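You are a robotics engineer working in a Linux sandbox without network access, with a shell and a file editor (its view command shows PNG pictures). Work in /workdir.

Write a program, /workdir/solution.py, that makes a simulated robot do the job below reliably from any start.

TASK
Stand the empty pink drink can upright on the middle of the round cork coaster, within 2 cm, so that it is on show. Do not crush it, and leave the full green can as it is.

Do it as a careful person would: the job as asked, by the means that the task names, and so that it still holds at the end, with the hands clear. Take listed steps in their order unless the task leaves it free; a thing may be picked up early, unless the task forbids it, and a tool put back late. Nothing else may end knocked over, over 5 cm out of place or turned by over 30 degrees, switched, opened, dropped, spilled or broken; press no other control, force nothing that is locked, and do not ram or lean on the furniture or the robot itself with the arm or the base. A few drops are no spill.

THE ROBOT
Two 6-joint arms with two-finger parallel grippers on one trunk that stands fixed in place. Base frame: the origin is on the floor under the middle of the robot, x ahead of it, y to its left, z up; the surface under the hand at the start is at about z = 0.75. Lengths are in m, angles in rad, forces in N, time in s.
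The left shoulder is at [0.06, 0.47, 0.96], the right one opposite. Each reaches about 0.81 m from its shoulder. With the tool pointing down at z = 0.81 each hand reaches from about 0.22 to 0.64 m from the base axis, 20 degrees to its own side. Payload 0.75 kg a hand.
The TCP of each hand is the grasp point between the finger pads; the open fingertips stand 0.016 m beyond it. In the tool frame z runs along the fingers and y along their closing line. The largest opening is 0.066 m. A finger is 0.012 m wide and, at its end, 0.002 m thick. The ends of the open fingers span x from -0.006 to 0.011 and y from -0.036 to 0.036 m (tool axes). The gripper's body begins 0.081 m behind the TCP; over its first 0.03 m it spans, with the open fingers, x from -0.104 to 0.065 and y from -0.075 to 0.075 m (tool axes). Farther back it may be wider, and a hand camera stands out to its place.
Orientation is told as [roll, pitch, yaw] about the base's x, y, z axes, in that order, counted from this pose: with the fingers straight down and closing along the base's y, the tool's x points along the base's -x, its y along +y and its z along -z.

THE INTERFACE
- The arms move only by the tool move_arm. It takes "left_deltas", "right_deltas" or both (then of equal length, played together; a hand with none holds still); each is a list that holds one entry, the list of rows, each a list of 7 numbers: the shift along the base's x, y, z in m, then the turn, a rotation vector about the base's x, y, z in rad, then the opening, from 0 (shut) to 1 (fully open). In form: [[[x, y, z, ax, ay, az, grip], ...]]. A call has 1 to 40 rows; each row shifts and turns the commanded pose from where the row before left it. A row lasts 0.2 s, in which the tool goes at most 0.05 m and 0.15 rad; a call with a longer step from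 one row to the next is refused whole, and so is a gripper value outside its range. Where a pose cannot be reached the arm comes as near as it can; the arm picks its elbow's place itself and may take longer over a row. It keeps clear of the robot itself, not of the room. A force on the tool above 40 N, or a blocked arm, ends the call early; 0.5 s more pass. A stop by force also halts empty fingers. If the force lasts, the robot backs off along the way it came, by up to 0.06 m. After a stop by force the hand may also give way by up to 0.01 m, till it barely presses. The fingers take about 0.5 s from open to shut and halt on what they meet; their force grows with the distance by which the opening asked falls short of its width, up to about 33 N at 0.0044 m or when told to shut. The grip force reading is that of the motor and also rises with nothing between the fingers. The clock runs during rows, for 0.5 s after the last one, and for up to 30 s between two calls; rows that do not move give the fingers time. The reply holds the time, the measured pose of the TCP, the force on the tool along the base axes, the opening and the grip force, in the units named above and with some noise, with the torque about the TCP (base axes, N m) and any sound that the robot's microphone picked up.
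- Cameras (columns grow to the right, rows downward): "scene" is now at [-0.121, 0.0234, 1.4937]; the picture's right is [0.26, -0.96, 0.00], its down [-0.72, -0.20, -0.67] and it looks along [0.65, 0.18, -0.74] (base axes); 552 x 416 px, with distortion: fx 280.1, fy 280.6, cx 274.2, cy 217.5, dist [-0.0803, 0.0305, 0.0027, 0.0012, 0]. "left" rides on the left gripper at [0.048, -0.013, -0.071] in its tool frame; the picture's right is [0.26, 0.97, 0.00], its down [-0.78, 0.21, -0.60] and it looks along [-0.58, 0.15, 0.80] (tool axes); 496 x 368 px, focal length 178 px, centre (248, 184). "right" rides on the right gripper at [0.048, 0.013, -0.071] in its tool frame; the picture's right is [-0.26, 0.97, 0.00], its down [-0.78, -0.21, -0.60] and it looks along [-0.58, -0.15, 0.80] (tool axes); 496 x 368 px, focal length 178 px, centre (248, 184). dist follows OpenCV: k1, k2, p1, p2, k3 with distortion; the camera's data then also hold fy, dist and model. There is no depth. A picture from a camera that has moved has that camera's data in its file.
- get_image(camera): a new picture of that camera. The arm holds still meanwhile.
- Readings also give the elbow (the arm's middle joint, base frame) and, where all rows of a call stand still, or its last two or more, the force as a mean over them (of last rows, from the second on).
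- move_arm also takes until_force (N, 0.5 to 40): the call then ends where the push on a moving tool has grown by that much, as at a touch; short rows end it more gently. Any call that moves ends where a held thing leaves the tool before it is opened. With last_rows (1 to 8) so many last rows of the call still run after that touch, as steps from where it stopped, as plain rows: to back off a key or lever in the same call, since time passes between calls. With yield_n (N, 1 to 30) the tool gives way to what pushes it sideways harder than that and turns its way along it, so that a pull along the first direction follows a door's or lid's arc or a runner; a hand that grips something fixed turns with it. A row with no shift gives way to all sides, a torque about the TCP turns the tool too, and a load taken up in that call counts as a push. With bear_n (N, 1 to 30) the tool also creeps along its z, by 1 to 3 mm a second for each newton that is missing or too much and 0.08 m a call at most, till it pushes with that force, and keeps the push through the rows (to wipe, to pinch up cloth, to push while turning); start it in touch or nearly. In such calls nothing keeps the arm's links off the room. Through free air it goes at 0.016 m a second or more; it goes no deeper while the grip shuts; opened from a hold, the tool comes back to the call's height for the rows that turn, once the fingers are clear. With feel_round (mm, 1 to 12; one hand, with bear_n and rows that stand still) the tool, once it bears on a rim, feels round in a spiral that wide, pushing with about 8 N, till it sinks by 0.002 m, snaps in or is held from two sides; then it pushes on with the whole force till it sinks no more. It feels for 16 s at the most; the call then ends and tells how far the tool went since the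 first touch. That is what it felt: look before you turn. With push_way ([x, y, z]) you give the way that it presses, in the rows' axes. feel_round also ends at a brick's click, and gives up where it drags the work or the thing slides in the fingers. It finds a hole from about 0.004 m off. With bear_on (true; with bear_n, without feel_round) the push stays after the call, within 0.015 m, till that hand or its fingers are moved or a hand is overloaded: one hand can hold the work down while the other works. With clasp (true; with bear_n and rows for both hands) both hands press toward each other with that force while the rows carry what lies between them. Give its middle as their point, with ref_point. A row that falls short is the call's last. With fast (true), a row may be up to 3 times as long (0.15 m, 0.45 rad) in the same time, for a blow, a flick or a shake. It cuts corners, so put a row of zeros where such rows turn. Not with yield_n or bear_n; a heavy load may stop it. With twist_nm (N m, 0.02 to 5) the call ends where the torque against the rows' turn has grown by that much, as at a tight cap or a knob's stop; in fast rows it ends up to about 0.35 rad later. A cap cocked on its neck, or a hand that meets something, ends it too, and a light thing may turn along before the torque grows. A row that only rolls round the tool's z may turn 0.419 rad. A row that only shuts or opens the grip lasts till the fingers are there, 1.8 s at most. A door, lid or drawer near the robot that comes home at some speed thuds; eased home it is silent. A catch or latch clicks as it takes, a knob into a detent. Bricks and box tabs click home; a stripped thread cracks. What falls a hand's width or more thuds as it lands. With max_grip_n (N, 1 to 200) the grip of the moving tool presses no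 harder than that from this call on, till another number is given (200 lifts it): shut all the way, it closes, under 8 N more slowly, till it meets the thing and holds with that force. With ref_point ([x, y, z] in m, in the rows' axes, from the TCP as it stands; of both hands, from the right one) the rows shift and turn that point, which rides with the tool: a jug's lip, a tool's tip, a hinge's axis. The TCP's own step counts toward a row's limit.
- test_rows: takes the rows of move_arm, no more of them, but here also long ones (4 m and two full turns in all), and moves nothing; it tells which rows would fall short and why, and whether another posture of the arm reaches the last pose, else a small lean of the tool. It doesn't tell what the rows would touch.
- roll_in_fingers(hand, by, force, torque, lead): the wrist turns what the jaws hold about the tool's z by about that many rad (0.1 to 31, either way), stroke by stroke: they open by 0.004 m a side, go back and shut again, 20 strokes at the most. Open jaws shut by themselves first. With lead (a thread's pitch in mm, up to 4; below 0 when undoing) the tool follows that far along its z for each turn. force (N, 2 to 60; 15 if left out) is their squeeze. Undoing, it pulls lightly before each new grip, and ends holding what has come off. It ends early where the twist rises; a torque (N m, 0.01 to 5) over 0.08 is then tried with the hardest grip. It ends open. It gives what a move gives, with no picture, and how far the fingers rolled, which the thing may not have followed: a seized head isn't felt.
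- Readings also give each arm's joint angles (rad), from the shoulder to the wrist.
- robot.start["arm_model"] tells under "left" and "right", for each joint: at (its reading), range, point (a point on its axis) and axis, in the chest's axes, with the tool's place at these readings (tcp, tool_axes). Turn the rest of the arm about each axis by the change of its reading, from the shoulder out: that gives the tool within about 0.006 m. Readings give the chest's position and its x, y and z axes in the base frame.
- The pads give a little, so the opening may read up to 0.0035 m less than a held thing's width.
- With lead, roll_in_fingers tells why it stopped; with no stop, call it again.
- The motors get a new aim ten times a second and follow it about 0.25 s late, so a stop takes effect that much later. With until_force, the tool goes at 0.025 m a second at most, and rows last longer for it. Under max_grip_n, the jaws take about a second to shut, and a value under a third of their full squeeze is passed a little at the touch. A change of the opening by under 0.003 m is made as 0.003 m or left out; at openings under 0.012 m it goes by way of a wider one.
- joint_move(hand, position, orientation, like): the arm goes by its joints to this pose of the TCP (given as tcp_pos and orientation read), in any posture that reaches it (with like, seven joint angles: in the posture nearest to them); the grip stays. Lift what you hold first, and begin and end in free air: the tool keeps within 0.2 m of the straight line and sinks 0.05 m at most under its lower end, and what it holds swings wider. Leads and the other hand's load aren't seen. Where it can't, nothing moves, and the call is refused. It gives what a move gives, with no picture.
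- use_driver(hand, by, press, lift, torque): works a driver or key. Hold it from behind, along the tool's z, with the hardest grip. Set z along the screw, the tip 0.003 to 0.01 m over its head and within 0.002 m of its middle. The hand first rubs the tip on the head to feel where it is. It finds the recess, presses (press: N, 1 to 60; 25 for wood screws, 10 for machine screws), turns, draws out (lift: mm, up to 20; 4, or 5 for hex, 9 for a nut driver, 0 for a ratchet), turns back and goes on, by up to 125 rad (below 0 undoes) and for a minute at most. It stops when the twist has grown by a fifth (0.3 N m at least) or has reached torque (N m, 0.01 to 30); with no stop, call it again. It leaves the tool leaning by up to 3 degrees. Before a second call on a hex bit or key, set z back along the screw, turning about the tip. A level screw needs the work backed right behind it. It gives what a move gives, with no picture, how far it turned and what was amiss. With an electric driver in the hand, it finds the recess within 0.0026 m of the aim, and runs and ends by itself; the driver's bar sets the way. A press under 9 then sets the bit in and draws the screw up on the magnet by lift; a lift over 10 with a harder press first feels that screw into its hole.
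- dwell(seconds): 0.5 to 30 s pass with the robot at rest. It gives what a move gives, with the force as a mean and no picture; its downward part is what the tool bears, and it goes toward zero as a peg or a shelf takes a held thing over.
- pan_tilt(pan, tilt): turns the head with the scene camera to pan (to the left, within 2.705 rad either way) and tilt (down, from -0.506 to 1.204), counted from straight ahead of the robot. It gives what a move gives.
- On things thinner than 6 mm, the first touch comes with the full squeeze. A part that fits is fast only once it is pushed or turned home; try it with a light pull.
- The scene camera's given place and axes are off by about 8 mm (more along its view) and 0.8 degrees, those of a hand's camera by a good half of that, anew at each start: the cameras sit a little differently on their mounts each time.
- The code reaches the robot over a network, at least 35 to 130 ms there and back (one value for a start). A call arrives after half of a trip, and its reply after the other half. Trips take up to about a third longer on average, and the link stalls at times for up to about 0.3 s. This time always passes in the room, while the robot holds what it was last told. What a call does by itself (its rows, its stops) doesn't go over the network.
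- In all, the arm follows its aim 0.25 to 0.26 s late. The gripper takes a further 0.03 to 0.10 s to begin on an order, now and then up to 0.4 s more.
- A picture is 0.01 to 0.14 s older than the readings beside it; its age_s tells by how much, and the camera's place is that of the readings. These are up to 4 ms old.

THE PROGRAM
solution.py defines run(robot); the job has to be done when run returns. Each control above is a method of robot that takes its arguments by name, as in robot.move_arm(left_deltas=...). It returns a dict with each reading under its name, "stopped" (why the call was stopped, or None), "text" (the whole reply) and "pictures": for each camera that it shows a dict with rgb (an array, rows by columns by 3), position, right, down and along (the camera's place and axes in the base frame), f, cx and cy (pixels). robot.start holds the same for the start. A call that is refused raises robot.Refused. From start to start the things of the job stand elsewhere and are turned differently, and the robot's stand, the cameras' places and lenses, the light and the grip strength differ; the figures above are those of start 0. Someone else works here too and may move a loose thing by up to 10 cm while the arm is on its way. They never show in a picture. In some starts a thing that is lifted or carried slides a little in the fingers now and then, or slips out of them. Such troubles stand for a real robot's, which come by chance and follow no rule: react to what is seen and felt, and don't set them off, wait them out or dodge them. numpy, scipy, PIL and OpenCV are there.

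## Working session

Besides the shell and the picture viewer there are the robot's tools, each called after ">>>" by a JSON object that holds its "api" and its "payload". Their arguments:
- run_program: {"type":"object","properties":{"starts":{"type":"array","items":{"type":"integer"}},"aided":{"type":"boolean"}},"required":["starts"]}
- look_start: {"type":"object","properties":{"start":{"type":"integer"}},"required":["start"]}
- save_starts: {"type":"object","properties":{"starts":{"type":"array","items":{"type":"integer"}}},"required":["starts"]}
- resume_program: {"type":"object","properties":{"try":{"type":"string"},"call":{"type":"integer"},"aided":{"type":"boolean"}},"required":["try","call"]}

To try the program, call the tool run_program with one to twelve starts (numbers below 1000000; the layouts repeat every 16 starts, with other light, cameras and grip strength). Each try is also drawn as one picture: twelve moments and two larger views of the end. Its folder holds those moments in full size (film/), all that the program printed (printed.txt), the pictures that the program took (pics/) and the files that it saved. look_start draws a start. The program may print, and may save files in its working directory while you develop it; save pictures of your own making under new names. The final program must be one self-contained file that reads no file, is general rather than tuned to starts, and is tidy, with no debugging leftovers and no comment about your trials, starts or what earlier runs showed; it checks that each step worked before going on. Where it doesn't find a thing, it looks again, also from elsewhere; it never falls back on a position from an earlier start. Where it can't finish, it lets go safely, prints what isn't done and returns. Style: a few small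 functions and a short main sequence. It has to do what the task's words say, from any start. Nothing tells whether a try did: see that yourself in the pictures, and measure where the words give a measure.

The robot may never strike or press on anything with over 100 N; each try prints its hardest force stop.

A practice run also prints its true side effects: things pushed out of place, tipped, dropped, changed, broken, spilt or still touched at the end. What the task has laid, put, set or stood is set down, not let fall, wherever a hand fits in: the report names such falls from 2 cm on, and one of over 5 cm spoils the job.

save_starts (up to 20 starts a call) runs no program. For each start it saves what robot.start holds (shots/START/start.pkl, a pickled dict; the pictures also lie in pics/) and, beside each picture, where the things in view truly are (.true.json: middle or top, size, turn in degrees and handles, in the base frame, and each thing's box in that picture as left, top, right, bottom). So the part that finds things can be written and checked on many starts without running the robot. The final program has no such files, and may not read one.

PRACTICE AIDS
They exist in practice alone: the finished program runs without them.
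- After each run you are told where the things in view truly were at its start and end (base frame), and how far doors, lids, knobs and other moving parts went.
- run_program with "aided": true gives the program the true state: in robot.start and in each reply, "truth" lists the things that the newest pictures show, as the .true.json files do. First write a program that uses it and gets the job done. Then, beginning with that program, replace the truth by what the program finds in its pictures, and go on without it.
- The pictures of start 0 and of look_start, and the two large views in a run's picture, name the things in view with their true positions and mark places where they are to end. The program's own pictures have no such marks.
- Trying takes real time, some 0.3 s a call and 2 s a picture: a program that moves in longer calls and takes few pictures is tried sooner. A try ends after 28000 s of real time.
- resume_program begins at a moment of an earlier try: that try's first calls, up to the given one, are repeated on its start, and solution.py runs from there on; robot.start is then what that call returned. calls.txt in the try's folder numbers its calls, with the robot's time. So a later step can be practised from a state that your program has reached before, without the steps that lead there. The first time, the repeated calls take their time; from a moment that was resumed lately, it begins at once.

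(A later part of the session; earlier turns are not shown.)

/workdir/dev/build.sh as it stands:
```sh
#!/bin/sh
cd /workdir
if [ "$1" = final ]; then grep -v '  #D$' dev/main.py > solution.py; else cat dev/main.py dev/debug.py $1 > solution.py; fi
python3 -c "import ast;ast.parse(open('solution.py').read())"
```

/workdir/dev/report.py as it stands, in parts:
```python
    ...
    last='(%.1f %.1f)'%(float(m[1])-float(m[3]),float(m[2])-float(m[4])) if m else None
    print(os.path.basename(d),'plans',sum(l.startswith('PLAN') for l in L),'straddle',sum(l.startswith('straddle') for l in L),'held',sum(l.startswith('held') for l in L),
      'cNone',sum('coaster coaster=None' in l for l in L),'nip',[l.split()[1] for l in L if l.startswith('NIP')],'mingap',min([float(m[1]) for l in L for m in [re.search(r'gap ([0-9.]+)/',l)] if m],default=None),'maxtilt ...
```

>>> {"api": "run_program", "payload": {"starts": [101,107,109,106,103,99,112,113], "aided": true}}

```text
start 101: the program ran to its end; ended at 183 s after 144 calls; force stops 0; side effects: none; picture: runs/015_start101/film.png
truly, at the start (base frame, m): empty drink can middle [0.486, -0.107, 0.807], turned 105.0 degrees; coaster top [0.435, 0.193, 0.756], turned 19.0 degrees; drink can middle [0.396, -0.2, 0.807], turned -90.0 degrees; coaster middle [0.435, 0.193, 0.753], turned 19.0 degrees; earbud case lid middle [0.605, -0.05, 0.771], turned to -0.0 degrees (shut 0.0, open 105.0); earbud case middle [0.605, -0.05, 0.758], turned -98.0 degrees; red usb stick middle [0.615, -0.126, 0.754], turned 45.0 degrees; pen middle [0.583, 0.1, 0.755], turned -88.0 degrees; paint brush middle [0.617, -0.265, 0.758], turned -99.0 degrees; smart watch middle [0.625, 0.165, 0.755], turned 2.0 degrees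; buckle watch strap middle [0.623, 0.218, 0.752], turned to 0.9 degrees (shut -20.0, open 75.0); long watch strap middle [0.627, 0.1, 0.752], turned to 0.8 degrees (shut -20.0, open 75.0); second alt key middle [0.701, -0.138, 0.776], slid to -0.0 (shut 0.0, open 0.004); space bar middle [0.704, -0.067, 0.776], slid to -0.0 (shut 0.0, open 0.004); function key middle [0.7, -0.162, 0.776], slid to -0.0 (shut 0.0, open 0.004); menu key middle [0.699, -0.185, 0.776], slid to -0.0 (shut 0.0, open 0.004)
truly, at the end (base frame, m): empty drink can middle [0.43, 0.197, 0.813], turned 122.0 degrees; drink can middle [0.396, -0.2, 0.807], turned -90.0 degrees; socket block switch middle [0.378, -0.6, 0.791], turned to 7.0 degrees (shut -7.0, open 7.0); coaster middle [0.435, 0.193, 0.753], turned 19.0 degrees; mouse dock plug middle [0.534, -0.6, 0.805], turned -90.0 degrees; mouse dock lead middle [0.603, -0.507, 0.763]; blue phone middle [0.622, 0.355, 0.754], turned 11.0 degrees; paint brush middle [0.617, -0.265, 0.758], turned -99.0 degrees; desk lamp middle [0.546, 0.742, 0.955], turned 85.0 degrees
truly, parts that move: earbud case lid turns from 0 (shut) to 105 (open) degrees: -0 at the start, -0 to -0 on the way, -0 at the end; buckle watch strap turns from -20 (shut) to 75 (open) degrees: 0.9 at the start, 0.9 to 0.9 on the way, 0.9 at the end; long watch strap turns from -20 (shut) to 75 (open) degrees: 0.8 at the start, 0.8 to 0.8 on the way, 0.8 at the end; second alt key slides from 0 (shut) to 4 (open) mm: -0 at the start, -0 to -0 on the way, -0 at the end; space bar slides from 0 (shut) to 4 (open) mm: -0 at the start, -0 to -0 on the way, -0 at the end; function key slides from 0 (shut) to 4 (open) mm: -0 at the start, -0 to -0 on the way, -0 at the end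; menu key slides from 0 (shut) to 4 (open) mm: -0 at the start, -0 to -0 on the way, -0 at the end; socket block switch turns from -7 (shut) to 7 (open) degrees: 7 at the start, 7 to 7 on the way, 7 at the end
PLAN right cost 0.72 lean/turn [-0.3  0. ] [469.8 -10.2 750.0]
PLAN left cost 0.40 lean/turn [-0.4  0. ] None
SETBACK the can is no longer where it was
PLAN left cost 1.09 lean/turn [-0.5  0. ] None
PLAN left cost 1.09 lean/turn [-0.5  0. ] None
The pink can stands on the middle of the coaster.

start 107: the program ran to its end; ended at 113 s after 94 calls; force stops 0; side effects: none; picture: runs/015_start107/film.png
truly, at the start (base frame, m): empty drink can middle [0.477, -0.102, 0.807], turned 23.0 degrees; coaster top [0.482, 0.076, 0.756], turned 76.0 degrees; drink can middle [0.465, -0.235, 0.807], turned -90.0 degrees; coaster middle [0.482, 0.076, 0.753], turned 76.0 degrees; earbud case lid middle [0.605, -0.15, 0.771], turned to -0.0 degrees (shut 0.0, open 105.0); blue phone middle [0.622, 0.255, 0.754], turned 11.0 degrees; earbud case middle [0.605, -0.15, 0.758], turned -98.0 degrees; buckle watch strap middle [0.623, 0.118, 0.752], turned to 0.9 degrees (shut -20.0, open 75.0); red usb stick middle [0.615, -0.226, 0.754], turned 45.0 degrees; smart watch middle [0.625, 0.065, 0.755], turned 2.0 degrees; pen middle [0.583, 0.0, 0.755], turned -88.0 degrees; paint brush middle [0.617, -0.365, 0.758], turned -99.0 degrees; long watch strap middle [0.627, 0.0, 0.752], turned to 0.8 degrees (shut -20.0, open 75.0); second alt key middle [0.701, -0.238, 0.776], slid to -0.0 (shut 0.0, open 0.004); function key middle [0.7, -0.262, 0.776], slid to -0.0 (shut 0.0, open 0.004); menu key middle [0.699, -0.286, 0.776], slid to -0.0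 (shut 0.0, open 0.004)
truly, at the end (base frame, m): empty drink can middle [0.478, 0.072, 0.813], turned 30.0 degrees; coaster top [0.483, 0.077, 0.756], turned 76.0 degrees; drink can middle [0.465, -0.235, 0.807], turned -90.0 degrees; desk lamp middle [0.546, 0.642, 0.955], turned 85.0 degrees; socket block switch middle [0.378, -0.7, 0.791], turned to 7.0 degrees (shut -7.0, open 7.0); blue pencil middle [0.629, 0.549, 0.819], turned -86.0 degrees; yellow pencil middle [0.642, 0.548, 0.828], turned -86.0 degrees; pen pot middle [0.628, 0.535, 0.799], turned -90.0 degrees; paint brush middle [0.617, -0.365, 0.758], turned -99.0 degrees; blue phone middle [0.622, 0.255, 0.754], turned 11.0 degrees
truly, parts that move: earbud case lid turns from 0 (shut) to 105 (open) degrees: -0 at the start, -0 to -0 on the way, -0 at the end; buckle watch strap turns from -20 (shut) to 75 (open) degrees: 0.9 at the start, 0.9 to 0.9 on the way, 0.9 at the end; long watch strap turns from -20 (shut) to 75 (open) degrees: 0.8 at the start, 0.8 to 0.8 on the way, 0.8 at the end; second alt key slides from 0 (shut) to 4 (open) mm: -0 at the start, -0 to -0 on the way, -0 at the end; function key slides from 0 (shut) to 4 (open) mm: -0 at the start, -0 to -0 on the way, -0 at the end; menu key slides from 0 (shut) to 4 (open) mm: -0 at the start, -0 to -0 on the way, -0 at the end; socket block switch turns from -7 (shut) to 7 (open) degrees: 7 at the start, 7 to 7 on the way, 7 at the end; space bar slides from 0 (shut) to 4 (open) mm: -0 at the start, -0 to -0 on the way, -0 at the end
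PLAN right cost 1.09 lean/turn [-0.35  0.  ] [497.2 -32.2 750.0]
PLAN left cost 0.76 lean/turn [-0.5  0. ] None
The pink can stands on the middle of the coaster.

start 109: the program ran to its end; ended at 113 s after 100 calls; force stops 0; side effects: none; picture: runs/015_start109/film.png
truly, at the start (base frame, m): empty drink can middle [0.424, -0.131, 0.807], turned 67.0 degrees; coaster top [0.474, 0.087, 0.756], turned 12.0 degrees; drink can middle [0.514, -0.2, 0.807], turned -90.0 degrees; red usb stick middle [0.615, -0.126, 0.754], turned 45.0 degrees; earbud case lid middle [0.605, -0.05, 0.771], turned to -0.0 degrees (shut 0.0, open 105.0); paint brush middle [0.617, -0.265, 0.758], turned -99.0 degrees; earbud case middle [0.605, -0.05, 0.758], turned -98.0 degrees; coaster middle [0.474, 0.087, 0.753], turned 12.0 degrees; menu key middle [0.699, -0.186, 0.776], slid to -0.0 (shut 0.0, open 0.004); second control key middle [0.698, -0.209, 0.776], slid to -0.0 (shut 0.0, open 0.004); function key middle [0.7, -0.162, 0.776], slid to -0.0 (shut 0.0, open 0.004); second alt key middle [0.701, -0.138, 0.776], slid to -0.0 (shut 0.0, open 0.004); second shift key middle [0.717, -0.196, 0.776], slid to -0.0 (shut 0.0, open 0.004); full-stop key middle [0.72, -0.141, 0.776], slid to -0.0 (shut 0.0, open 0.004); space bar middle [0.704, -0.067, 0.776], slid to -0.0 (shut 0.0, open 0.004); comma key middle [0.72, -0.122, 0.776], slid to -0.0 (shut 0.0, open 0.004)
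truly, at the end (base frame, m): empty drink can middle [0.474, 0.087, 0.813], turned 85.0 degrees; socket block switch middle [0.378, -0.6, 0.791], turned to 7.0 degrees (shut -7.0, open 7.0); drink can middle [0.514, -0.2, 0.807], turned -90.0 degrees; mouse dock plug middle [0.534, -0.6, 0.805], turned -90.0 degrees; mouse dock lead middle [0.603, -0.507, 0.763]; blue phone middle [0.622, 0.355, 0.754], turned 11.0 degrees; paint brush middle [0.617, -0.265, 0.758], turned -99.0 degrees; desk lamp middle [0.546, 0.742, 0.955], turned 85.0 degrees
truly, parts that move: earbud case lid turns from 0 (shut) to 105 (open) degrees: -0 at the start, -0 to -0 on the way, -0 at the end; menu key slides from 0 (shut) to 4 (open) mm: -0 at the start, -0 to -0 on the way, -0 at the end; second control key slides from 0 (shut) to 4 (open) mm: -0 at the start, -0 to -0 on the way, -0 at the end; function key slides from 0 (shut) to 4 (open) mm: -0 at the start, -0 to -0 on the way, -0 at the end; second alt key slides from 0 (shut) to 4 (open) mm: -0 at the start, -0 to -0 on the way, -0 at the end; second shift key slides from 0 (shut) to 4 (open) mm: -0 at the start, -0 to -0 on the way, -0 at the end; full-stop key slides from 0 (shut) to 4 (open) mm: -0 at the start, -0 to -0 on the way, -0 at the end; space bar slides from 0 (shut) to 4 (open) mm: -0 at the start, -0 to -0 on the way, -0 at the end
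PLAN right cost 0.55 lean/turn [-0.2  0. ] [428.6 -3.8 750.0]
PLAN left cost 0.25 lean/turn [-0.25  0.  ] None
The pink can stands on the middle of the coaster.

start 106: the program ran to its end; ended at 57 s after 49 calls; force stops 0; side effects: none; picture: runs/015_start106/film.png
truly, at the start (base frame, m): empty drink can middle [0.556, -0.103, 0.807], turned 77.0 degrees; coaster top [0.43, 0.061, 0.756], turned 35.0 degrees; drink can middle [0.467, -0.25, 0.807], turned -90.0 degrees; coaster middle [0.43, 0.061, 0.753], turned 35.0 degrees; earbud case lid middle [0.655, -0.1, 0.771], turned to -0.0 degrees (shut 0.0, open 105.0); red usb stick middle [0.665, -0.176, 0.754], turned 45.0 degrees; earbud case middle [0.655, -0.1, 0.758], turned -98.0 degrees; paint brush middle [0.667, -0.315, 0.758], turned -99.0 degrees; function key middle [0.75, -0.212, 0.776], slid to -0.0 (shut 0.0, open 0.004); menu key middle [0.749, -0.236, 0.776], slid to -0.0 (shut 0.0, open 0.004); second alt key middle [0.751, -0.188, 0.776], slid to -0.0 (shut 0.0, open 0.004); second control key middle [0.748, -0.259, 0.776], slid to -0.0 (shut 0.0, open 0.004); pen middle [0.633, 0.05, 0.755], turned -88.0 degrees
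truly, at the end (base frame, m): empty drink can middle [0.429, 0.064, 0.813], turned 98.0 degrees; coaster top [0.429, 0.061, 0.756], turned 35.0 degrees; drink can middle [0.467, -0.25, 0.807], turned -90.0 degrees; socket block switch middle [0.428, -0.65, 0.791], turned to 7.0 degrees (shut -7.0, open 7.0); desk lamp middle [0.596, 0.692, 0.955], turned 85.0 degrees; mouse dock plug middle [0.584, -0.65, 0.805], turned -90.0 degrees; coaster middle [0.429, 0.061, 0.753], turned 35.0 degrees
truly, parts that move: earbud case lid turns from 0 (shut) to 105 (open) degrees: -0 at the start, -0 to -0 on the way, -0 at the end; function key slides from 0 (shut) to 4 (open) mm: -0 at the start, -0 to -0 on the way, -0 at the end; menu key slides from 0 (shut) to 4 (open) mm: -0 at the start, -0 to -0 on the way, -0 at the end; second alt key slides from 0 (shut) to 4 (open) mm: -0 at the start, -0 to -0 on the way, -0 at the end; second control key slides from 0 (shut) to 4 (open) mm: -0 at the start, -0 to -0 on the way, -0 at the end; socket block switch turns from -7 (shut) to 7 (open) degrees: 7 at the start, 7 to 7 on the way, 7 at the end; space bar slides from 0 (shut) to 4 (open) mm: -0 at the start, -0 to -0 on the way, -0 at the end; alt key slides from 0 (shut) to 4 (open) mm: -0 at the start, -0 to -0 on the way, -0 at the end
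PLAN right cost 0.50 lean/turn [-0.5  0. ] None
The pink can stands on the middle of the coaster.

start 103: the program ran to its end; ended at 64 s after 57 calls; force stops 0; side effects: none; picture: runs/015_start103/film.png
truly, at the start (base frame, m): empty drink can middle [0.382, -0.254, 0.807], turned -22.0 degrees; coaster top [0.445, -0.095, 0.756], turned 178.0 degrees; drink can middle [0.415, -0.352, 0.807], turned -90.0 degrees; coaster middle [0.445, -0.095, 0.753], turned 178.0 degrees; pen middle [0.533, 0.0, 0.755], turned -88.0 degrees; paint brush middle [0.567, -0.365, 0.758], turned -99.0 degrees; red usb stick middle [0.565, -0.226, 0.754], turned 45.0 degrees; long watch strap middle [0.577, 0.0, 0.752], turned to 0.8 degrees (shut -20.0, open 75.0); smart watch middle [0.575, 0.065, 0.755], turned 2.0 degrees; earbud case lid middle [0.555, -0.15, 0.771], turned to -0.0 degrees (shut 0.0, open 105.0); earbud case middle [0.555, -0.15, 0.758], turned -98.0 degrees; buckle watch strap middle [0.573, 0.118, 0.752], turned to 0.9 degrees (shut -20.0, open 75.0); second control key middle [0.648, -0.309, 0.776], slid to -0.0 (shut 0.0, open 0.004); menu key middle [0.649, -0.286, 0.776], slid to -0.0 (shut 0.0, open 0.004); function key middle [0.65, -0.262, 0.776], slid to -0.0 (shut 0.0, open 0.004); second alt key middle [0.651, -0.238, 0.776], slid to -0.0 (shut 0.0, open 0.004)
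truly, at the end (base frame, m): empty drink can middle [0.447, -0.094, 0.813], turned -9.0 degrees; coaster top [0.445, -0.095, 0.756], turned 178.0 degrees; drink can middle [0.415, -0.352, 0.807], turned -90.0 degrees; desk lamp middle [0.496, 0.642, 0.955], turned 85.0 degrees; blue pencil middle [0.579, 0.549, 0.819], turned -86.0 degrees; paint brush middle [0.567, -0.365, 0.758], turned -99.0 degrees; yellow pencil middle [0.592, 0.548, 0.828], turned -86.0 degrees; socket block switch middle [0.328, -0.7, 0.791], turned to 7.0 degrees (shut -7.0, open 7.0); pen pot middle [0.578, 0.535, 0.799], turned -90.0 degrees; blue phone middle [0.572, 0.255, 0.754], turned 11.0 degrees; red usb stick middle [0.565, -0.226, 0.754], turned 45.0 degrees; mouse dock plug middle [0.484, -0.7, 0.805], turned -90.0 degrees; mouse dock lead middle [0.553, -0.607, 0.763]; coaster middle [0.445, -0.095, 0.753], turned 178.0 degrees; earbud case lid middle [0.555, -0.15, 0.771], turned to -0.0 degrees (shut 0.0, open 105.0); second control key middle [0.648, -0.309, 0.776], slid to -0.0 (shut 0.0, open 0.004)
truly, parts that move: long watch strap turns from -20 (shut) to 75 (open) degrees: 0.8 at the start, 0.8 to 0.8 on the way, 0.8 at the end; earbud case lid turns from 0 (shut) to 105 (open) degrees: -0 at the start, -0 to -0 on the way, -0 at the end; buckle watch strap turns from -20 (shut) to 75 (open) degrees: 0.9 at the start, 0.9 to 0.9 on the way, 0.9 at the end; second control key slides from 0 (shut) to 4 (open) mm: -0 at the start, -0 to -0 on the way, -0 at the end; menu key slides from 0 (shut) to 4 (open) mm: -0 at the start, -0 to -0 on the way, -0 at the end; function key slides from 0 (shut) to 4 (open) mm: -0 at the start, -0 to -0 on the way, -0 at the end;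 second alt key slides from 0 (shut) to 4 (open) mm: -0 at the start, -0 to -0 on the way, -0 at the end; second shift key slides from 0 (shut) to 4 (open) mm: -0 at the start, -0 to -0 on the way, -0 at the end
PLAN right cost 0.15 lean/turn [-0.15  0.  ] None
The pink can stands on the middle of the coaster.

start 99: the program ran to its end; ended at 82 s after 70 calls; force stops 0; side effects: none; picture: runs/015_start99/film.png
truly, at the start (base frame, m): empty drink can middle [0.436, -0.056, 0.807], turned -117.0 degrees; coaster top [0.337, 0.192, 0.756], turned 129.0 degrees; drink can middle [0.415, -0.184, 0.807], turned -90.0 degrees; coaster middle [0.337, 0.192, 0.753], turned 129.0 degrees; pen middle [0.533, 0.0, 0.755], turned -88.0 degrees; blue phone middle [0.572, 0.255, 0.754], turned 11.0 degrees; earbud case lid middle [0.555, -0.15, 0.771], turned to -0.0 degrees (shut 0.0, open 105.0); earbud case middle [0.555, -0.15, 0.758], turned -98.0 degrees; long watch strap middle [0.577, 0.0, 0.752], turned to 0.8 degrees (shut -20.0, open 75.0); smart watch middle [0.575, 0.065, 0.755], turned 2.0 degrees; blue pencil middle [0.579, 0.549, 0.819], turned -86.0 degrees; yellow pencil middle [0.592, 0.548, 0.828], turned -86.0 degrees; pen pot middle [0.578, 0.535, 0.799], turned -90.0 degrees; buckle watch strap middle [0.573, 0.118, 0.752], turned to 0.9 degrees (shut -20.0, open 75.0); desk lamp middle [0.496, 0.642, 0.955], turned 85.0 degrees; red usb stick middle [0.565, -0.226, 0.754], turned 45.0 degrees
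truly, at the end (base frame, m): empty drink can middle [0.336, 0.191, 0.813], turned -101.0 degrees; drink can middle [0.415, -0.184, 0.807], turned -90.0 degrees; desk lamp middle [0.496, 0.642, 0.955], turned 85.0 degrees; coaster middle [0.338, 0.191, 0.753], turned 129.0 degrees; yellow pencil middle [0.592, 0.548, 0.828], turned -86.0 degrees; pen pot middle [0.578, 0.535, 0.799], turned -90.0 degrees; paint brush middle [0.567, -0.365, 0.758], turned -99.0 degrees; socket block switch middle [0.328, -0.7, 0.791], turned to 7.0 degrees (shut -7.0, open 7.0); blue phone middle [0.572, 0.255, 0.754], turned 11.0 degrees; red usb stick middle [0.565, -0.226, 0.754], turned 45.0 degrees; mouse dock plug middle [0.484, -0.7, 0.805], turned -90.0 degrees; mouse dock lead middle [0.553, -0.607, 0.763]; earbud case lid middle [0.555, -0.15, 0.771], turned to -0.0 degrees (shut 0.0, open 105.0)
truly, parts that move: earbud case lid turns from 0 (shut) to 105 (open) degrees: -0 at the start, -0 to -0 on the way, -0 at the end; long watch strap turns from -20 (shut) to 75 (open) degrees: 0.8 at the start, 0.8 to 0.8 on the way, 0.8 at the end; buckle watch strap turns from -20 (shut) to 75 (open) degrees: 0.9 at the start, 0.9 to 0.9 on the way, 0.9 at the end; desk lamp switch slides from 0 (shut) to 2 (open) mm: -0 at the start, -0 to -0 on the way, -0 at the end; second control key slides from 0 (shut) to 4 (open) mm: -0 at the start, -0 to -0 on the way, -0 at the end; socket block switch turns from -7 (shut) to 7 (open) degrees: 7 at the start, 7 to 7 on the way, 7 at the end; alt key slides from 0 (shut) to 4 (open) mm: -0 at the start, -0 to -0 on the way, -0 at the end; system key slides from 0 (shut) to 4 (open) mm: -0 at the start, -0 to -0 on the way, -0 at the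 end
PLAN right cost 0.48 lean/turn [-0.2  0. ] [408.0 4.3 750.0]
SETBACK the can is no longer where it was
PLAN left cost 0.19 lean/turn [-0.15  0.  ] None
The pink can stands on the middle of the coaster.

start 112: the program ran to its end; ended at 69 s after 65 calls; force stops 0; side effects: none; picture: runs/015_start112/film.png
truly, at the start (base frame, m): empty drink can middle [0.374, -0.145, 0.807], turned -16.0 degrees; coaster top [0.361, 0.087, 0.756], turned 117.0 degrees; drink can middle [0.415, -0.25, 0.807], turned -90.0 degrees; coaster middle [0.361, 0.087, 0.753], turned 117.0 degrees; earbud case lid middle [0.555, -0.15, 0.771], turned to -0.0 degrees (shut 0.0, open 105.0); earbud case middle [0.555, -0.15, 0.758], turned -98.0 degrees; red usb stick middle [0.565, -0.226, 0.754], turned 45.0 degrees; paint brush middle [0.567, -0.365, 0.758], turned -99.0 degrees; second alt key middle [0.651, -0.238, 0.776], slid to -0.0 (shut 0.0, open 0.004); pen middle [0.533, 0.0, 0.755], turned -88.0 degrees; function key middle [0.65, -0.262, 0.776], slid to -0.0 (shut 0.0, open 0.004); space bar middle [0.654, -0.167, 0.776], slid to -0.0 (shut 0.0, open 0.004); menu key middle [0.649, -0.286, 0.776], slid to -0.0 (shut 0.0, open 0.004); buckle watch strap middle [0.573, 0.118, 0.752], turned to 0.9 degrees (shut -20.0, open 75.0); second control key middle [0.648, -0.309, 0.776], slid to -0.0 (shut 0.0, open 0.004); smart watch middle [0.575, 0.065, 0.755], turned 2.0 degrees
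truly, at the end (base frame, m): empty drink can middle [0.357, 0.088, 0.813], turned -5.0 degrees; coaster top [0.361, 0.087, 0.756], turned 117.0 degrees; drink can middle [0.415, -0.25, 0.807], turned -90.0 degrees; desk lamp middle [0.496, 0.642, 0.955], turned 85.0 degrees; blue pencil middle [0.579, 0.549, 0.819], turned -86.0 degrees; yellow pencil middle [0.592, 0.548, 0.828], turned -86.0 degrees; pen pot middle [0.578, 0.535, 0.799], turned -90.0 degrees; paint brush middle [0.567, -0.365, 0.758], turned -99.0 degrees; socket block switch middle [0.328, -0.7, 0.791], turned to 7.0 degrees (shut -7.0, open 7.0); desk lamp switch middle [0.436, 0.69, 0.772], slid to -0.0 (shut 0.0, open 0.002); blue phone middle [0.572, 0.255, 0.754], turned 11.0 degrees; coaster middle [0.361, 0.087, 0.753], turned 117.0 degrees; mouse dock plug middle [0.484, -0.7, 0.805], turned -90.0 degrees; red usb stick middle [0.565, -0.226, 0.754], turned 45.0 degrees; mouse dock lead middle [0.553, -0.607, 0.763]; second control key middle [0.648, -0.309, 0.776], slid to -0.0 (shut 0.0, open 0.004)
truly, parts that move: earbud case lid turns from 0 (shut) to 105 (open) degrees: -0 at the start, -0 to -0 on the way, -0 at the end; second alt key slides from 0 (shut) to 4 (open) mm: -0 at the start, -0 to -0 on the way, -0 at the end; function key slides from 0 (shut) to 4 (open) mm: -0 at the start, -0 to -0 on the way, -0 at the end; space bar slides from 0 (shut) to 4 (open) mm: -0 at the start, -0 to -0 on the way, -0 at the end; menu key slides from 0 (shut) to 4 (open) mm: -0 at the start, -0 to -0 on the way, -0 at the end; buckle watch strap turns from -20 (shut) to 75 (open) degrees: 0.9 at the start, 0.9 to 0.9 on the way, 0.9 at the end; second control key slides from 0 (shut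) to 4 (open) mm: -0 at the start, -0 to -0 on the way, -0 at the end; socket block switch turns from -7 (shut) to 7 (open) degrees: 7 at the start, 7 to 7 on the way, 7 at the end
PLAN right cost 0.35 lean/turn [-0.35  0.  ] None
The pink can stands on the middle of the coaster.

start 113: the program ran to its end; ended at 69 s after 66 calls; force stops 0; side effects: none; picture: runs/015_start113/film.png
truly, at the start (base frame, m): empty drink can middle [0.5, 0.104, 0.807], turned -74.0 degrees; coaster top [0.438, 0.246, 0.756], turned -86.0 degrees; socket block switch middle [0.378, -0.7, 0.791], turned to 7.0 degrees (shut -7.0, open 7.0); mouse dock plug middle [0.534, -0.7, 0.805], turned -90.0 degrees; mouse dock lead middle [0.603, -0.607, 0.763]; coaster middle [0.438, 0.246, 0.753], turned -86.0 degrees; desk lamp middle [0.546, 0.642, 0.955], turned 85.0 degrees; paint brush middle [0.617, -0.365, 0.758], turned -99.0 degrees; blue pencil middle [0.629, 0.549, 0.819], turned -86.0 degrees; yellow pencil middle [0.642, 0.548, 0.828], turned -86.0 degrees; pen pot middle [0.628, 0.535, 0.799], turned -90.0 degrees; blue phone middle [0.622, 0.255, 0.754], turned 11.0 degrees; white computer mouse middle [0.749, -0.409, 0.802], turned -97.0 degrees; secondary mouse button middle [0.775, -0.428, 0.821], slid to -0.0 (shut 0.0, open 0.001); mouse charging dock middle [0.74, -0.415, 0.771], turned -97.0 degrees; desk lamp switch middle [0.486, 0.69, 0.772], slid to -0.0 (shut 0.0, open 0.002)
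truly, at the end (base frame, m): empty drink can middle [0.437, 0.245, 0.813], turned -65.0 degrees; coaster middle [0.438, 0.246, 0.753], turned -86.0 degrees; desk lamp middle [0.546, 0.642, 0.955], turned 85.0 degrees; drink can middle [0.465, -0.145, 0.807], turned -90.0 degrees; socket block switch middle [0.378, -0.7, 0.791], turned to 7.0 degrees (shut -7.0, open 7.0); paint brush middle [0.617, -0.365, 0.758], turned -99.0 degrees; blue pencil middle [0.629, 0.549, 0.819], turned -86.0 degrees; yellow pencil middle [0.642, 0.548, 0.828], turned -86.0 degrees; pen pot middle [0.628, 0.535, 0.799], turned -90.0 degrees; mouse dock plug middle [0.534, -0.7, 0.805], turned -90.0 degrees; blue phone middle [0.622, 0.255, 0.754], turned 11.0 degrees; mouse dock lead middle [0.603, -0.607, 0.763]; red usb stick middle [0.615, -0.226, 0.754], turned 45.0 degrees
truly, parts that move: socket block switch turns from -7 (shut) to 7 (open) degrees: 7 at the start, 7 to 7 on the way, 7 at the end; secondary mouse button slides from 0 (shut) to 1 (open) mm: -0 at the start, -0 to -0 on the way, -0 at the end; desk lamp switch slides from 0 (shut) to 2 (open) mm: -0 at the start, -0 to -0 on the way, -0 at the end; long watch strap turns from -20 (shut) to 75 (open) degrees: 0.8 at the start, 0.8 to 0.8 on the way, 0.8 at the end; earbud case lid turns from 0 (shut) to 105 (open) degrees: -0 at the start, -0 to -0 on the way, -0 at the end; shift key slides from 0 (shut) to 4 (open) mm: -0 at the start, -0 to -0 on the way, -0 at the end; phone charging disc turns from 0 (shut) to 73 (open) degrees: -0 at the start, -0 to -0 on the way, -0 at the end; space bar slides from 0 (shut) to 4 (open) mm: -0 at the start, -0 to -0 on the way, -0 at the end
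PLAN left cost 0.15 lean/turn [-0.15  0.  ] None
The pink can stands on the middle of the coaster.
```

```bash
cd /workdir && python3 dev/report.py 15 15; awk '/^PLAN left/{n++} n>=1' runs/015_start101/log.txt | sed -E 's/ \| .*(pink can|coaster) ([0-9. ]+)$/ \2/; s/straddle/s/' | cut -c1-165
```

```text
015_start101 plans 4 straddle 20 held 16 cNone 7 nip ['8', '10'] mingap 63.2 maxtilt 2 maxF 35 scene (3.2 6.5) ['the can is no longer where it wa']
015_start103 plans 1 straddle 6 held 8 cNone 4 nip ['8', '10'] mingap 63.6 maxtilt 4 maxF 27 scene (10.3 -0.8) []
015_start106 plans 1 straddle 6 held 8 cNone 1 nip [] mingap 65.1 maxtilt 6 maxF 30 scene (7.3 4.2) []
015_start107 plans 2 straddle 12 held 11 cNone 2 nip ['8', '8'] mingap 63.6 maxtilt 5 maxF 27 scene (4.7 -4.9) []
015_start109 plans 2 straddle 12 held 12 cNone 4 nip ['8', '10', '12', '14'] mingap 63.4 maxtilt 3 maxF 33 scene (8.3 0.9) []
015_start112 plans 1 straddle 6 held 8 cNone 2 nip ['8', '10', '12', '14'] mingap 64.7 maxtilt 3 maxF 30 scene (3.4 1.6) []
015_start113 plans 1 straddle 7 held 7 cNone 1 nip ['8', '10', '12', '14'] mingap 64.6 maxtilt 1 maxF 24 scene (5.2 2.0) []
015_start99 plans 2 straddle 8 held 8 cNone 2 nip ['8', '10'] mingap 63.6 maxtilt 1 maxF 26 scene (5.8 2.9) ['the can is no longer where it wa']
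PLAN left cost 0.40 lean/turn [-0.4  0. ] None
s 0 can=[475.5 -9.4 751.1]/[-2.6 -1.3] off(x -43.7 y -6.6 d -53.0) gap 65.9/0.1 F[-14 17 -3] t57 TRUE[471 -11 807] 0 0.77 0.91
s 1 can=[529.5 -21.0 752.6]/[-3.1 -1.7] off(x -49.0 y 31.9 d -31.8) gap 65.9/0.1 F[-16 21 -2] t59 TRUE[518 -20 807] 0 0.80 0.92
SETBACK the can is no longer where it was
opened gap 65.9/0.0 F[-13 18 -2] t61 TRUE[536 -23 807] 0 | 
risen gap 65.9/0.0 F[17 -24 -1] t64 TRUE[536 -23 807] 0 | 
risen gap 65.9/0.1 F[10 -12 -3] t68 TRUE[536 -23 807] 0 | 
survey can=[537.6 -19.6 750.0] coaster=[431.0 196.8 750.0] green=[400.0 -200.0 750.0] | pink can 0.73 0.86;coaster 0.99 1.00;green 0.65
PLAN left cost 1.09 lean/turn [-0.5  0. ] None
s 0 can=[539.8 -21.3 749.9]/[-2.6 -1.6] off(x -43.2 y -10.0 d -44.8) gap 65.9/0.0 F[-17 18 -4] t78 TRUE[536 -23 807] 0 0.77 0.89
s 1 can=[540.5 -20.1 750.3]/[-1.9 -2.4] off(x -5.4 y 2.2 d -31.0) gap 65.9/0.1 F[-21 24 -3] t80 TRUE[536 -23 807] 0 0.68 0.89
s 2 can=[540.5 -21.1 750.7]/[-2.1 -2.3] off(x -1.0 y 1.0 d -11.7) gap 65.9/0.1 F[-21 23 -2] t82 TRUE[536 -23 807] 0 0.68 0.90
s 3 can=[539.0 -21.3 749.5]/[-1.8 -2.5] off(x 0.6 y -1.2 d 2.8) gap 65.9/0.1 F[1 -3 6] t85 TRUE[536 -23 807] 0 0.74 0.90
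s 4 can=[539.4 -22.2 749.5]/[-2.2 -2.3] off(x -0.4 y -0.2 d 15.7) gap 65.9/0.1 F[2 -5 5] t87 TRUE[537 -23 807] 0 0.81 0.94
s 5 can=[540.0 -22.5 750.3]/[-2.7 -1.7] off(x -1.3 y -0.6 d 35.5) gap 65.9/0.2 F[0 0 4] t89 TRUE[538 -21 807] 0 1.00 0.96
shut can=[540.5 -22.8 749.8]/[-2.6 -1.8] off(x -1.8 y 0.1 d 35.3) gap 63.4/5.8 F[0 -1 5] t92 TRUE[538 -21 807] 0 1.00 1.00
held can=[540.6 -21.9 760.4]/[-2.9 -1.5] off(x -2.2 y 0.1 d 35.8) aim=[540.5 -22.8 770.8] gap 63.4/5.3 F[7 -8 -7] t96 TRUE[538 -20 818] 0 1.00 0.98
coaster coaster=None 0.00 0.00
held can=[544.3 -26.5 770.8]/[-3.7 -0.7] off(x -2.2 y 0.1 d 35.8) aim=[540.6 -21.9 754.8] gap 63.4/4.9 F[-17 18 -3] t99 TRUE[541 -24 828] 2 1.00 0.98
held can=[539.6 -22.5 750.0]/[-2.5 -1.9] off(x -2.2 y 0.0 d 35.9) aim=[540.6 -21.9 747.8] gap 63.4/5.0 F[-11 11 5] t104 TRUE[537 -21 807] 0 1.00 0.98
NIP 8 0.0634
NIP 10 0.0634
opened gap 65.9/0.1 F[-12 13 2] t115 TRUE[538 -22 807] 0 | 
risen gap 65.9/0.0 F[14 -16 -6] t119 TRUE[538 -22 807] 0 | 
risen gap 65.9/0.1 F[21 -23 0] t123 TRUE[538 -22 807] 0 | 
survey can=[538.7 -18.5 750.0] coaster=[431.0 196.7 750.0] green=[400.0 -200.0 750.0] | pink can 0.73 0.89;coaster 0.99 1.00;green 0.65
PLAN left cost 1.09 lean/turn [-0.5  0. ] None
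s 0 can=[541.8 -20.0 750.7]/[-2.8 -1.5] off(x -41.3 y -7.4 d -47.6) gap 65.9/0.0 F[-18 18 -3] t133 TRUE[538 -22 807] 0 0.77 0.92
s 1 can=[541.5 -18.7 749.5]/[-1.9 -2.5] off(x -5.1 y 1.7 d -31.4) gap 65.9/0.1 F[-22 24 -3] t134 TRUE[538 -22 807] 0 0.69 0.89
s 2 can=[541.0 -19.6 749.7]/[-1.8 -2.4] off(x -2.0 y -0.2 d -12.0) gap 65.9/0.1 F[-23 25 -2] t137 TRUE[538 -22 807] 0 0.68 0.90
s 3 can=[540.7 -20.3 749.7]/[-2.0 -2.4] off(x -0.7 y 0.4 d 1.1) gap 65.9/0.0 F[-17 18 0] t139 TRUE[538 -22 807] 0 0.74 0.92
s 4 can=[540.1 -21.4 749.2]/[-2.0 -2.3] off(x 1.1 y -0.7 d 16.9) gap 65.9/0.1 F[6 -7 4] t141 TRUE[538 -22 807] 0 0.80 0.94
s 5 can=[539.7 -22.3 749.8]/[-2.4 -2.0] off(x 0.4 y -0.7 d 30.2) gap 65.9/0.0 F[5 -7 4] t143 TRUE[538 -21 807] 0 0.98 1.00
shut can=[540.9 -20.8 749.3]/[-2.4 -2.1] off(x -0.3 y 0.0 d 32.2) gap 63.2/5.5 F[-17 20 0] t146 TRUE[538 -20 808] 0 1.00 1.00
held can=[541.2 -20.8 762.5]/[-2.4 -2.2] off(x -0.5 y 0.1 d 32.2) aim=[540.9 -20.8 770.3] gap 63.2/6.1 F[24 -25 -1] t150 TRUE[538 -20 821] 0 1.00 0.98
coaster coaster=None 0.00 0.00
held can=[518.4 21.8 771.3]/[-2.3 -2.0] off(x -0.4 y 0.1 d 32.3) aim=[518.8 23.9 770.3] gap 63.2/5.6 F[20 -21 -3] t152 TRUE[515 24 829] 0 0.99 0.98
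coaster coaster=None 0.00 0.00
held can=[497.7 66.6 776.3]/[-2.8 -1.9] off(x -0.4 y 0.0 d 32.3) aim=[496.3 66.7 770.3] gap 63.2/6.1 F[1 -2 0] t156 TRUE[494 69 834] 1 0.99 0.98
coaster coaster=None 0.00 0.00
held can=[475.5 110.8 769.2]/[-2.2 -2.0] off(x -0.5 y 0.1 d 32.2) aim=[475.2 111.2 770.3] gap 63.2/5.9 F[13 -12 -4] t159 TRUE[473 113 828] 0 0.89 0.96
coaster coaster=None 0.44 0.00
held can=[454.1 155.6 773.1]/[-2.7 -1.9] off(x -0.4 y 0.1 d 32.3) aim=[453.0 155.4 770.3] gap 63.2/5.8 F[12 -10 -3] t162 TRUE[450 158 831] 1 0.92 1.00
coaster coaster=None 0.61 0.11
held can=[432.0 193.2 770.4]/[-2.6 -2.0] off(x -0.5 y 0.0 d 32.3) aim=[433.2 194.4 770.3] gap 63.2/6.3 F[13 -10 -5] t165 TRUE[428 196 828] 1 0.99 1.00
coaster coaster=None 0.39 0.50
held can=[435.2 192.2 766.2]/[-2.9 -1.5] off(x -0.6 y 0.0 d 32.1) aim=[433.2 194.4 760.3] gap 63.2/5.8 F[-1 0 4] t168 TRUE[431 196 824] 1 0.99 1.00
held can=[432.7 193.6 755.5]/[-2.3 -2.0] off(x -0.6 y 0.0 d 32.2) aim=[433.2 194.4 753.3] gap 63.2/6.2 F[1 -1 7] t170 TRUE[429 197 814] 0 0.98 1.00
opened gap 65.9/0.0 F[-4 4 4] t172 TRUE[430 197 813] 0 | 
risen gap 65.9/0.0 F[12 -10 -6] t175 TRUE[430 197 813] 0 | 
risen gap 65.9/0.2 F[10 -11 -2] t180 TRUE[430 197 813] 0 | 
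survey can=[433.4 203.7 750.0] coaster=[430.2 197.2 750.0] green=[400.0 -200.0 750.0] | pink can 0.65 0.86;coaster 0.84 1.00;green 0.65
The pink can stands on the middle of the coaster.
```

```bash
cd /workdir && for s in 106 109 112 113; do grep -E '^(shut|held|opened|NIP)' runs/015_start$s/log.txt | sed -E 's/^(\w+).*gap ([0-9.]+\/[0-9.]+).* t([0-9]+) .*/\1 \2 t\3/' | cut -c1,4- | tr '\n' ' '; echo; done; awk '$2>33 && $2<46' runs/015_start112/calls.txt | tr '\n' ';'
```

```text
st 65.1/3.3 t23 hd 65.1/3.6 t27 hd 65.1/3.4 t30 hd 65.1/3.8 t32 hd 65.1/3.7 t34 hd 65.1/4.1 t36 hd 65.1/3.9 t38 hd 65.1/4.2 t39 hd 65.1/3.8 t42 oned 66.0/0.0 t45 
st 64.4/4.9 t23 hd 64.4/4.4 t26 hd 64.4/4.4 t29 hd 64.4/4.7 t31 hd 64.4/4.7 t32 hd 64.4/4.5 t36 hd 64.4/4.6 t37 N 8 0.0644 N 10 0.064 N 12 0.064 N 14 0.0637 oned 66.0/0.1 t54 st 64.0/2.9 t83 hd 63.4/5.6 t87 hd 63.4/5.8 t89 hd 63.4/5.2 t92 hd 63.4/5.9 t93 hd 63.4/6.1 t95 hd 63.4/5.4 t99 oned 66.0/0.0 t102 
st 64.7/5.6 t22 hd 64.7/5.0 t24 hd 64.7/5.1 t27 hd 64.7/4.9 t29 hd 64.7/5.2 t31 hd 64.7/5.4 t33 hd 64.7/5.0 t34 hd 64.7/5.2 t37 hd 64.7/5.3 t40 N 8 0.0647 N 10 0.0647 N 12 0.0641 N 14 0.0641 oned 66.1/0.0 t57 
st 64.8/5.9 t23 hd 64.8/5.1 t27 hd 64.6/5.3 t30 hd 64.6/5.3 t32 hd 64.6/5.1 t34 hd 64.6/5.0 t35 hd 64.6/5.6 t38 hd 64.8/5.4 t41 N 8 0.0648 N 10 0.0648 N 12 0.0643 N 14 0.0641 oned 66.0/0.1 t59 
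32 33.1 s get_image;33 34.5 s move_arm;34 34.6 s get_image;35 36.0 s move_arm;36 37.0 s move_arm;37 37.0 s get_image;38 38.4 s move_arm;39 39.6 s move_arm;40 39.8 s get_image;41 40.8 s move_arm;42 41.7 s move_arm;43 42.7 s move_arm;44 43.6 s move_arm;45 44.6 s move_arm;46 45.5 s move_arm;
```

```bash
cd /workdir && cat > dev/exp6.py <<'EOF'

def _run(robot):
    S='right'
    def rows(gs,**k):
        r=robot.move_arm(**{S+'_deltas':[[[0]*6+[g/66] for g in gs]]},**k)
        return rd(r)
    def rd(r):
        rd.gap=r[S+'_finger_gap']*1e3;rd.r=r
        return ' %.1f/%.1f'%(rd.gap,r[S+'_gripper_force'])
    def free():
        o=''
        for f in (8,10,12,14,16):
            if rd.gap>65.6: break
            o+=' !%d%s>%s'%(f,rows([0,0],max_grip_n=f),rows([66,66]))
        return o
    def stick():
        o=''
        for _ in range(4):
            o+=rows([66,66])
            if rd.gap<65.6: return o
            o+=rows([0,0],max_grip_n=5)
        return o+' NOSTICK'
    tests={'a':lambda:rows([0,66,66],max_grip_n=5),
     'b':lambda:rows([0,66,66],max_grip_n=7),
     'c':lambda:rows([0,0],max_grip_n=1)+rows([66,66]),
     'c2':lambda:rows([0,0],max_grip_n=5)+rows([66,66]),
     'd':lambda:rows([62,66,62,66,66]),
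     'e':lambda:rd(robot.move_arm(right_deltas=[[[0,0,1e-4,0,0,0,0],[0,0,-1e-4,0,0,0,1],[0]*6+[1]]],max_grip_n=8)),
     'e2':lambda:rd(robot.move_arm(right_deltas=[[[0,0,1e-4,0,0,0,0],[0,0,-1e-4,0,0,0,1],[0]*6+[1]]],max_grip_n=10)),
     'f':lambda:rows([66,66],max_grip_n=200)+rd(robot.dwell(seconds=3)),
     'g':lambda:rd(robot.roll_in_fingers(hand=S,by=0.1,force=3))+' '+rd.r['text'][-150:].replace('\n',' '),
     'h':lambda:free()}
    for n,f in tests.items():
        s=stick()
        try: o=f()
        except robot.Refused as e: o=str(e)
        print('The',n,s,'|',o)
EOF
dev/build.sh dev/exp6.py
```

```text
(no output)
```

>>> {"api": "resume_program", "payload": {"try": "runs/015_start112", "call": 40, "aided": true}}

```text
start 112: the program ran to its end; ended at 80 s after 34 calls; force stops 0; side effects: none; picture: runs/016_start112/film.png
truly, at the start (base frame, m): empty drink can middle [0.374, -0.145, 0.807], turned -16.0 degrees; coaster top [0.361, 0.087, 0.756], turned 117.0 degrees; drink can middle [0.415, -0.25, 0.807], turned -90.0 degrees; coaster middle [0.361, 0.087, 0.753], turned 117.0 degrees; earbud case lid middle [0.555, -0.15, 0.771], turned to -0.0 degrees (shut 0.0, open 105.0); earbud case middle [0.555, -0.15, 0.758], turned -98.0 degrees; red usb stick middle [0.565, -0.226, 0.754], turned 45.0 degrees; paint brush middle [0.567, -0.365, 0.758], turned -99.0 degrees; second alt key middle [0.651, -0.238, 0.776], slid to -0.0 (shut 0.0, open 0.004); pen middle [0.533, 0.0, 0.755], turned -88.0 degrees; function key middle [0.65, -0.262, 0.776], slid to -0.0 (shut 0.0, open 0.004); space bar middle [0.654, -0.167, 0.776], slid to -0.0 (shut 0.0, open 0.004); menu key middle [0.649, -0.286, 0.776], slid to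 -0.0 (shut 0.0, open 0.004); buckle watch strap middle [0.573, 0.118, 0.752], turned to 0.9 degrees (shut -20.0, open 75.0); second control key middle [0.648, -0.309, 0.776], slid to -0.0 (shut 0.0, open 0.004); smart watch middle [0.575, 0.065, 0.755], turned 2.0 degrees
truly, at the end (base frame, m): empty drink can middle [0.358, 0.088, 0.813], turned -10.0 degrees; coaster top [0.361, 0.087, 0.756], turned 117.0 degrees; coaster middle [0.361, 0.087, 0.753], turned 117.0 degrees; pen middle [0.533, 0.0, 0.755], turned -88.0 degrees; smart watch middle [0.575, 0.065, 0.755], turned 2.0 degrees; buckle watch strap middle [0.573, 0.118, 0.752], turned to 0.9 degrees (shut -20.0, open 75.0); long watch strap middle [0.577, 0.0, 0.752], turned to 0.8 degrees (shut -20.0, open 75.0); blue phone middle [0.572, 0.255, 0.754], turned 11.0 degrees; desk lamp middle [0.496, 0.642, 0.955], turned 85.0 degrees; drink can middle [0.415, -0.25, 0.807], turned -90.0 degrees; system key middle [0.658, -0.071, 0.776], slid to -0.0 (shut 0.0, open 0.004); alt key middle [0.657, -0.095, 0.776], slid to -0.0 (shut 0.0, open 0.004); shift key middle [0.677, -0.058, 0.776], slid to -0.0 (shut 0.0, open 0.004); blue pencil middle [0.579, 0.549, 0.819], turned -86.0 degrees; yellow pencil middle [0.592, 0.548, 0.828], turned -86.0 degrees; pen pot middle [0.578, 0.535, 0.799], turned -90.0 degrees
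truly, parts that move: earbud case lid turns from 0 (shut) to 105 (open) degrees: -0 at the start, -0 to -0 on the way, -0 at the end; second alt key slides from 0 (shut) to 4 (open) mm: -0 at the start, -0 to -0 on the way, -0 at the end; function key slides from 0 (shut) to 4 (open) mm: -0 at the start, -0 to -0 on the way, -0 at the end; space bar slides from 0 (shut) to 4 (open) mm: -0 at the start, -0 to -0 on the way, -0 at the end; menu key slides from 0 (shut) to 4 (open) mm: -0 at the start, -0 to -0 on the way, -0 at the end; buckle watch strap turns from -20 (shut) to 75 (open) degrees: 0.9 at the start, 0.9 to 0.9 on the way, 0.9 at the end; second control key slides from 0 (shut) to 4 (open) mm: -0 at the start, -0 to -0 on the way, -0 at the end; socket block switch turns from -7 (shut) to 7 (open) degrees: 7 at the start, 7 to 7 on the way, 7 at the end
The a  64.7/5.0 |  64.7/5.3
The b  64.7/5.0 |  64.7/5.4
The c  64.7/5.1 |  65.0/3.6 66.1/0.1
The c2  66.1/0.0 64.4/5.0 64.4/4.7 |  64.4/4.7 64.4/5.0
The d  64.4/4.8 |  64.4/5.1
The e  64.4/5.1 |  64.4/4.3
The e2  64.4/5.0 |  64.1/7.9
The f  64.1/8.1 |  64.1/7.7 64.1/8.3
The g  64.1/8.1 |  66.1/0.1 ion: [0.0, 0.0002, 0.96] chest axes: [[1.0, 0.0, 0.0], [0.0, 1.0, 0.0], [0.0, 0.0, 1.0]] head pan, tilt: [0.0, 0.951] fing
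The h  66.1/0.2 64.4/4.4 64.4/4.0 |  !8 63.8/8.3> 63.8/7.9 !10 63.8/8.1> 63.8/8.0 !12 63.5/9.5> 63.5/9.5 !14 63.2/12.5> 66.1/0.0
```

```bash
cd /workdir && cat > dev/exp6.py <<'EOF'

def _run(robot):
    S='right' if robot.start['right_finger_gap']<0.0655 else 'left'
    def rows(gs,**k):
        r=robot.move_arm(**{S+'_deltas':[[[0]*6+[g/66] for g in gs]]},**k)
        return rd(r)
    def rd(r):
        rd.gap=r[S+'_finger_gap']*1e3;rd.r=r
        return ' %.1f/%.1f'%(rd.gap,r[S+'_gripper_force'])
    def stick(f):
        return rows([0,0],max_grip_n=f)+rows([0,0])
    tests={'c':lambda:rows([0,0],max_grip_n=1)+rows([66,66]),
      'cc':lambda:rows([0,0],max_grip_n=1)+rows([0,0])+rows([66,66],max_grip_n=1),
      'o':lambda:rows([66,66],max_grip_n=1)}
    for n,f in [('c',5),('c',5),('c',4),('c',6),('c',5),('cc',5),('cc',5),('cc',4),('o',5),('c',5),('c',3),('o',3),('o',2),('o',1),('c',5)]:
        s=stick(f)
        print('The',n,f,s,'|',tests[n]())
EOF
dev/build.sh dev/exp6.py; for s in 109 113; do awk '$2>35 && $2<44' runs/015_start$s/calls.txt | tr '\n' ';'; echo; done
```

```text
32 35.6 s move_arm;33 35.6 s get_image;34 37.0 s move_arm;35 37.0 s get_image;36 38.0 s move_arm;37 39.0 s move_arm;38 40.0 s move_arm;39 40.9 s move_arm;40 41.9 s move_arm;41 42.8 s move_arm;42 43.8 s move_arm;
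36 36.4 s move_arm;37 37.5 s move_arm;38 37.5 s get_image;39 39.5 s move_arm;40 40.9 s move_arm;41 40.9 s get_image;42 42.8 s move_arm;43 43.7 s move_arm;
```

>>> {"api": "resume_program", "payload": {"try": "runs/015_start112", "call": 40, "aided": true}}

```text
start 112: the program ran to its end; ended at 98 s after 59 calls; force stops 0; side effects: can is still touched; picture: runs/017_start112/film.png
truly, at the start (base frame, m): empty drink can middle [0.374, -0.145, 0.807], turned -16.0 degrees; coaster top [0.361, 0.087, 0.756], turned 117.0 degrees; drink can middle [0.415, -0.25, 0.807], turned -90.0 degrees; coaster middle [0.361, 0.087, 0.753], turned 117.0 degrees; earbud case lid middle [0.555, -0.15, 0.771], turned to -0.0 degrees (shut 0.0, open 105.0); earbud case middle [0.555, -0.15, 0.758], turned -98.0 degrees; red usb stick middle [0.565, -0.226, 0.754], turned 45.0 degrees; paint brush middle [0.567, -0.365, 0.758], turned -99.0 degrees; second alt key middle [0.651, -0.238, 0.776], slid to -0.0 (shut 0.0, open 0.004); pen middle [0.533, 0.0, 0.755], turned -88.0 degrees; function key middle [0.65, -0.262, 0.776], slid to -0.0 (shut 0.0, open 0.004); space bar middle [0.654, -0.167, 0.776], slid to -0.0 (shut 0.0, open 0.004); menu key middle [0.649, -0.286, 0.776], slid to -0.0 (shut 0.0, open 0.004); buckle watch strap middle [0.573, 0.118, 0.752], turned to 0.9 degrees (shut -20.0, open 75.0); second control key middle [0.648, -0.309, 0.776], slid to -0.0 (shut 0.0, open 0.004); smart watch middle [0.575, 0.065, 0.755], turned 2.0 degrees
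truly, at the end (base frame, m): empty drink can middle [0.358, 0.087, 0.813], turned -5.0 degrees; coaster middle [0.361, 0.087, 0.753], turned 116.0 degrees; pen middle [0.533, 0.0, 0.755], turned -88.0 degrees; smart watch middle [0.575, 0.065, 0.755], turned 2.0 degrees; long watch strap middle [0.577, 0.0, 0.752], turned to 0.8 degrees (shut -20.0, open 75.0); blue phone middle [0.572, 0.255, 0.754], turned 11.0 degrees; earbud case lid middle [0.555, -0.15, 0.771], turned to -0.0 degrees (shut 0.0, open 105.0); desk lamp middle [0.496, 0.642, 0.955], turned 85.0 degrees; drink can middle [0.415, -0.25, 0.807], turned -90.0 degrees; system key middle [0.658, -0.071, 0.776], slid to -0.0 (shut 0.0, open 0.004); alt key middle [0.657, -0.095, 0.776], slid to -0.0 (shut 0.0, open 0.004); shift key middle [0.677, -0.058, 0.776], slid to -0.0 (shut 0.0, open 0.004); blue pencil middle [0.579, 0.549, 0.819], turned -86.0 degrees; yellow pencil middle [0.592, 0.548, 0.828], turned -86.0 degrees; pen pot middle [0.578, 0.535, 0.799], turned -90.0 degrees; space bar middle [0.654, -0.167, 0.776], slid to -0.0 (shut 0.0, open 0.004)
truly, parts that move: earbud case lid turns from 0 (shut) to 105 (open) degrees: -0 at the start, -0 to -0 on the way, -0 at the end; second alt key slides from 0 (shut) to 4 (open) mm: -0 at the start, -0 to -0 on the way, -0 at the end; function key slides from 0 (shut) to 4 (open) mm: -0 at the start, -0 to -0 on the way, -0 at the end; space bar slides from 0 (shut) to 4 (open) mm: -0 at the start, -0 to -0 on the way, -0 at the end; menu key slides from 0 (shut) to 4 (open) mm: -0 at the start, -0 to -0 on the way, -0 at the end; buckle watch strap turns from -20 (shut) to 75 (open) degrees: 0.9 at the start, 0.9 to 0.9 on the way, 0.9 at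 the end; second control key slides from 0 (shut) to 4 (open) mm: -0 at the start, -0 to -0 on the way, -0 at the end; long watch strap turns from -20 (shut) to 75 (open) degrees: 0.8 at the start, 0.8 to 0.8 on the way, 0.8 at the end
The c 5  64.7/5.4 64.7/4.9 |  65.0/3.2 66.1/0.0
The c 5  64.4/4.6 64.4/5.0 |  64.7/3.2 66.1/0.0
The c 4  64.4/5.1 64.4/5.2 |  65.0/3.6 66.1/0.1
The c 6  64.4/4.8 64.4/4.9 |  64.7/3.9 66.1/0.0
The c 5  64.4/4.9 64.4/5.0 |  64.7/3.9 66.1/0.2
The cc 5  64.4/4.3 64.4/5.2 |  64.7/3.7 64.7/3.7 66.1/0.1
The cc 5  64.4/4.9 64.4/4.7 |  64.7/3.6 64.7/3.9 66.1/0.0
The cc 4  64.4/5.1 64.4/5.2 |  64.7/3.5 64.7/3.5 66.1/0.0
The o 5  64.4/4.6 64.4/4.6 |  64.4/5.2
The c 5  64.4/4.6 64.4/4.5 |  64.7/3.1 66.1/0.1
The c 3  64.4/4.8 64.4/5.5 |  64.7/3.6 66.1/0.0
The o 3  64.4/4.6 64.4/4.7 |  64.4/4.4
The o 2  64.4/4.7 64.4/4.2 |  64.4/4.4
The o 1  64.7/3.7 64.7/3.7 |  66.1/0.0
The c 5  64.4/4.5 64.4/4.8 |  64.7/3.3 66.1/0.0
```

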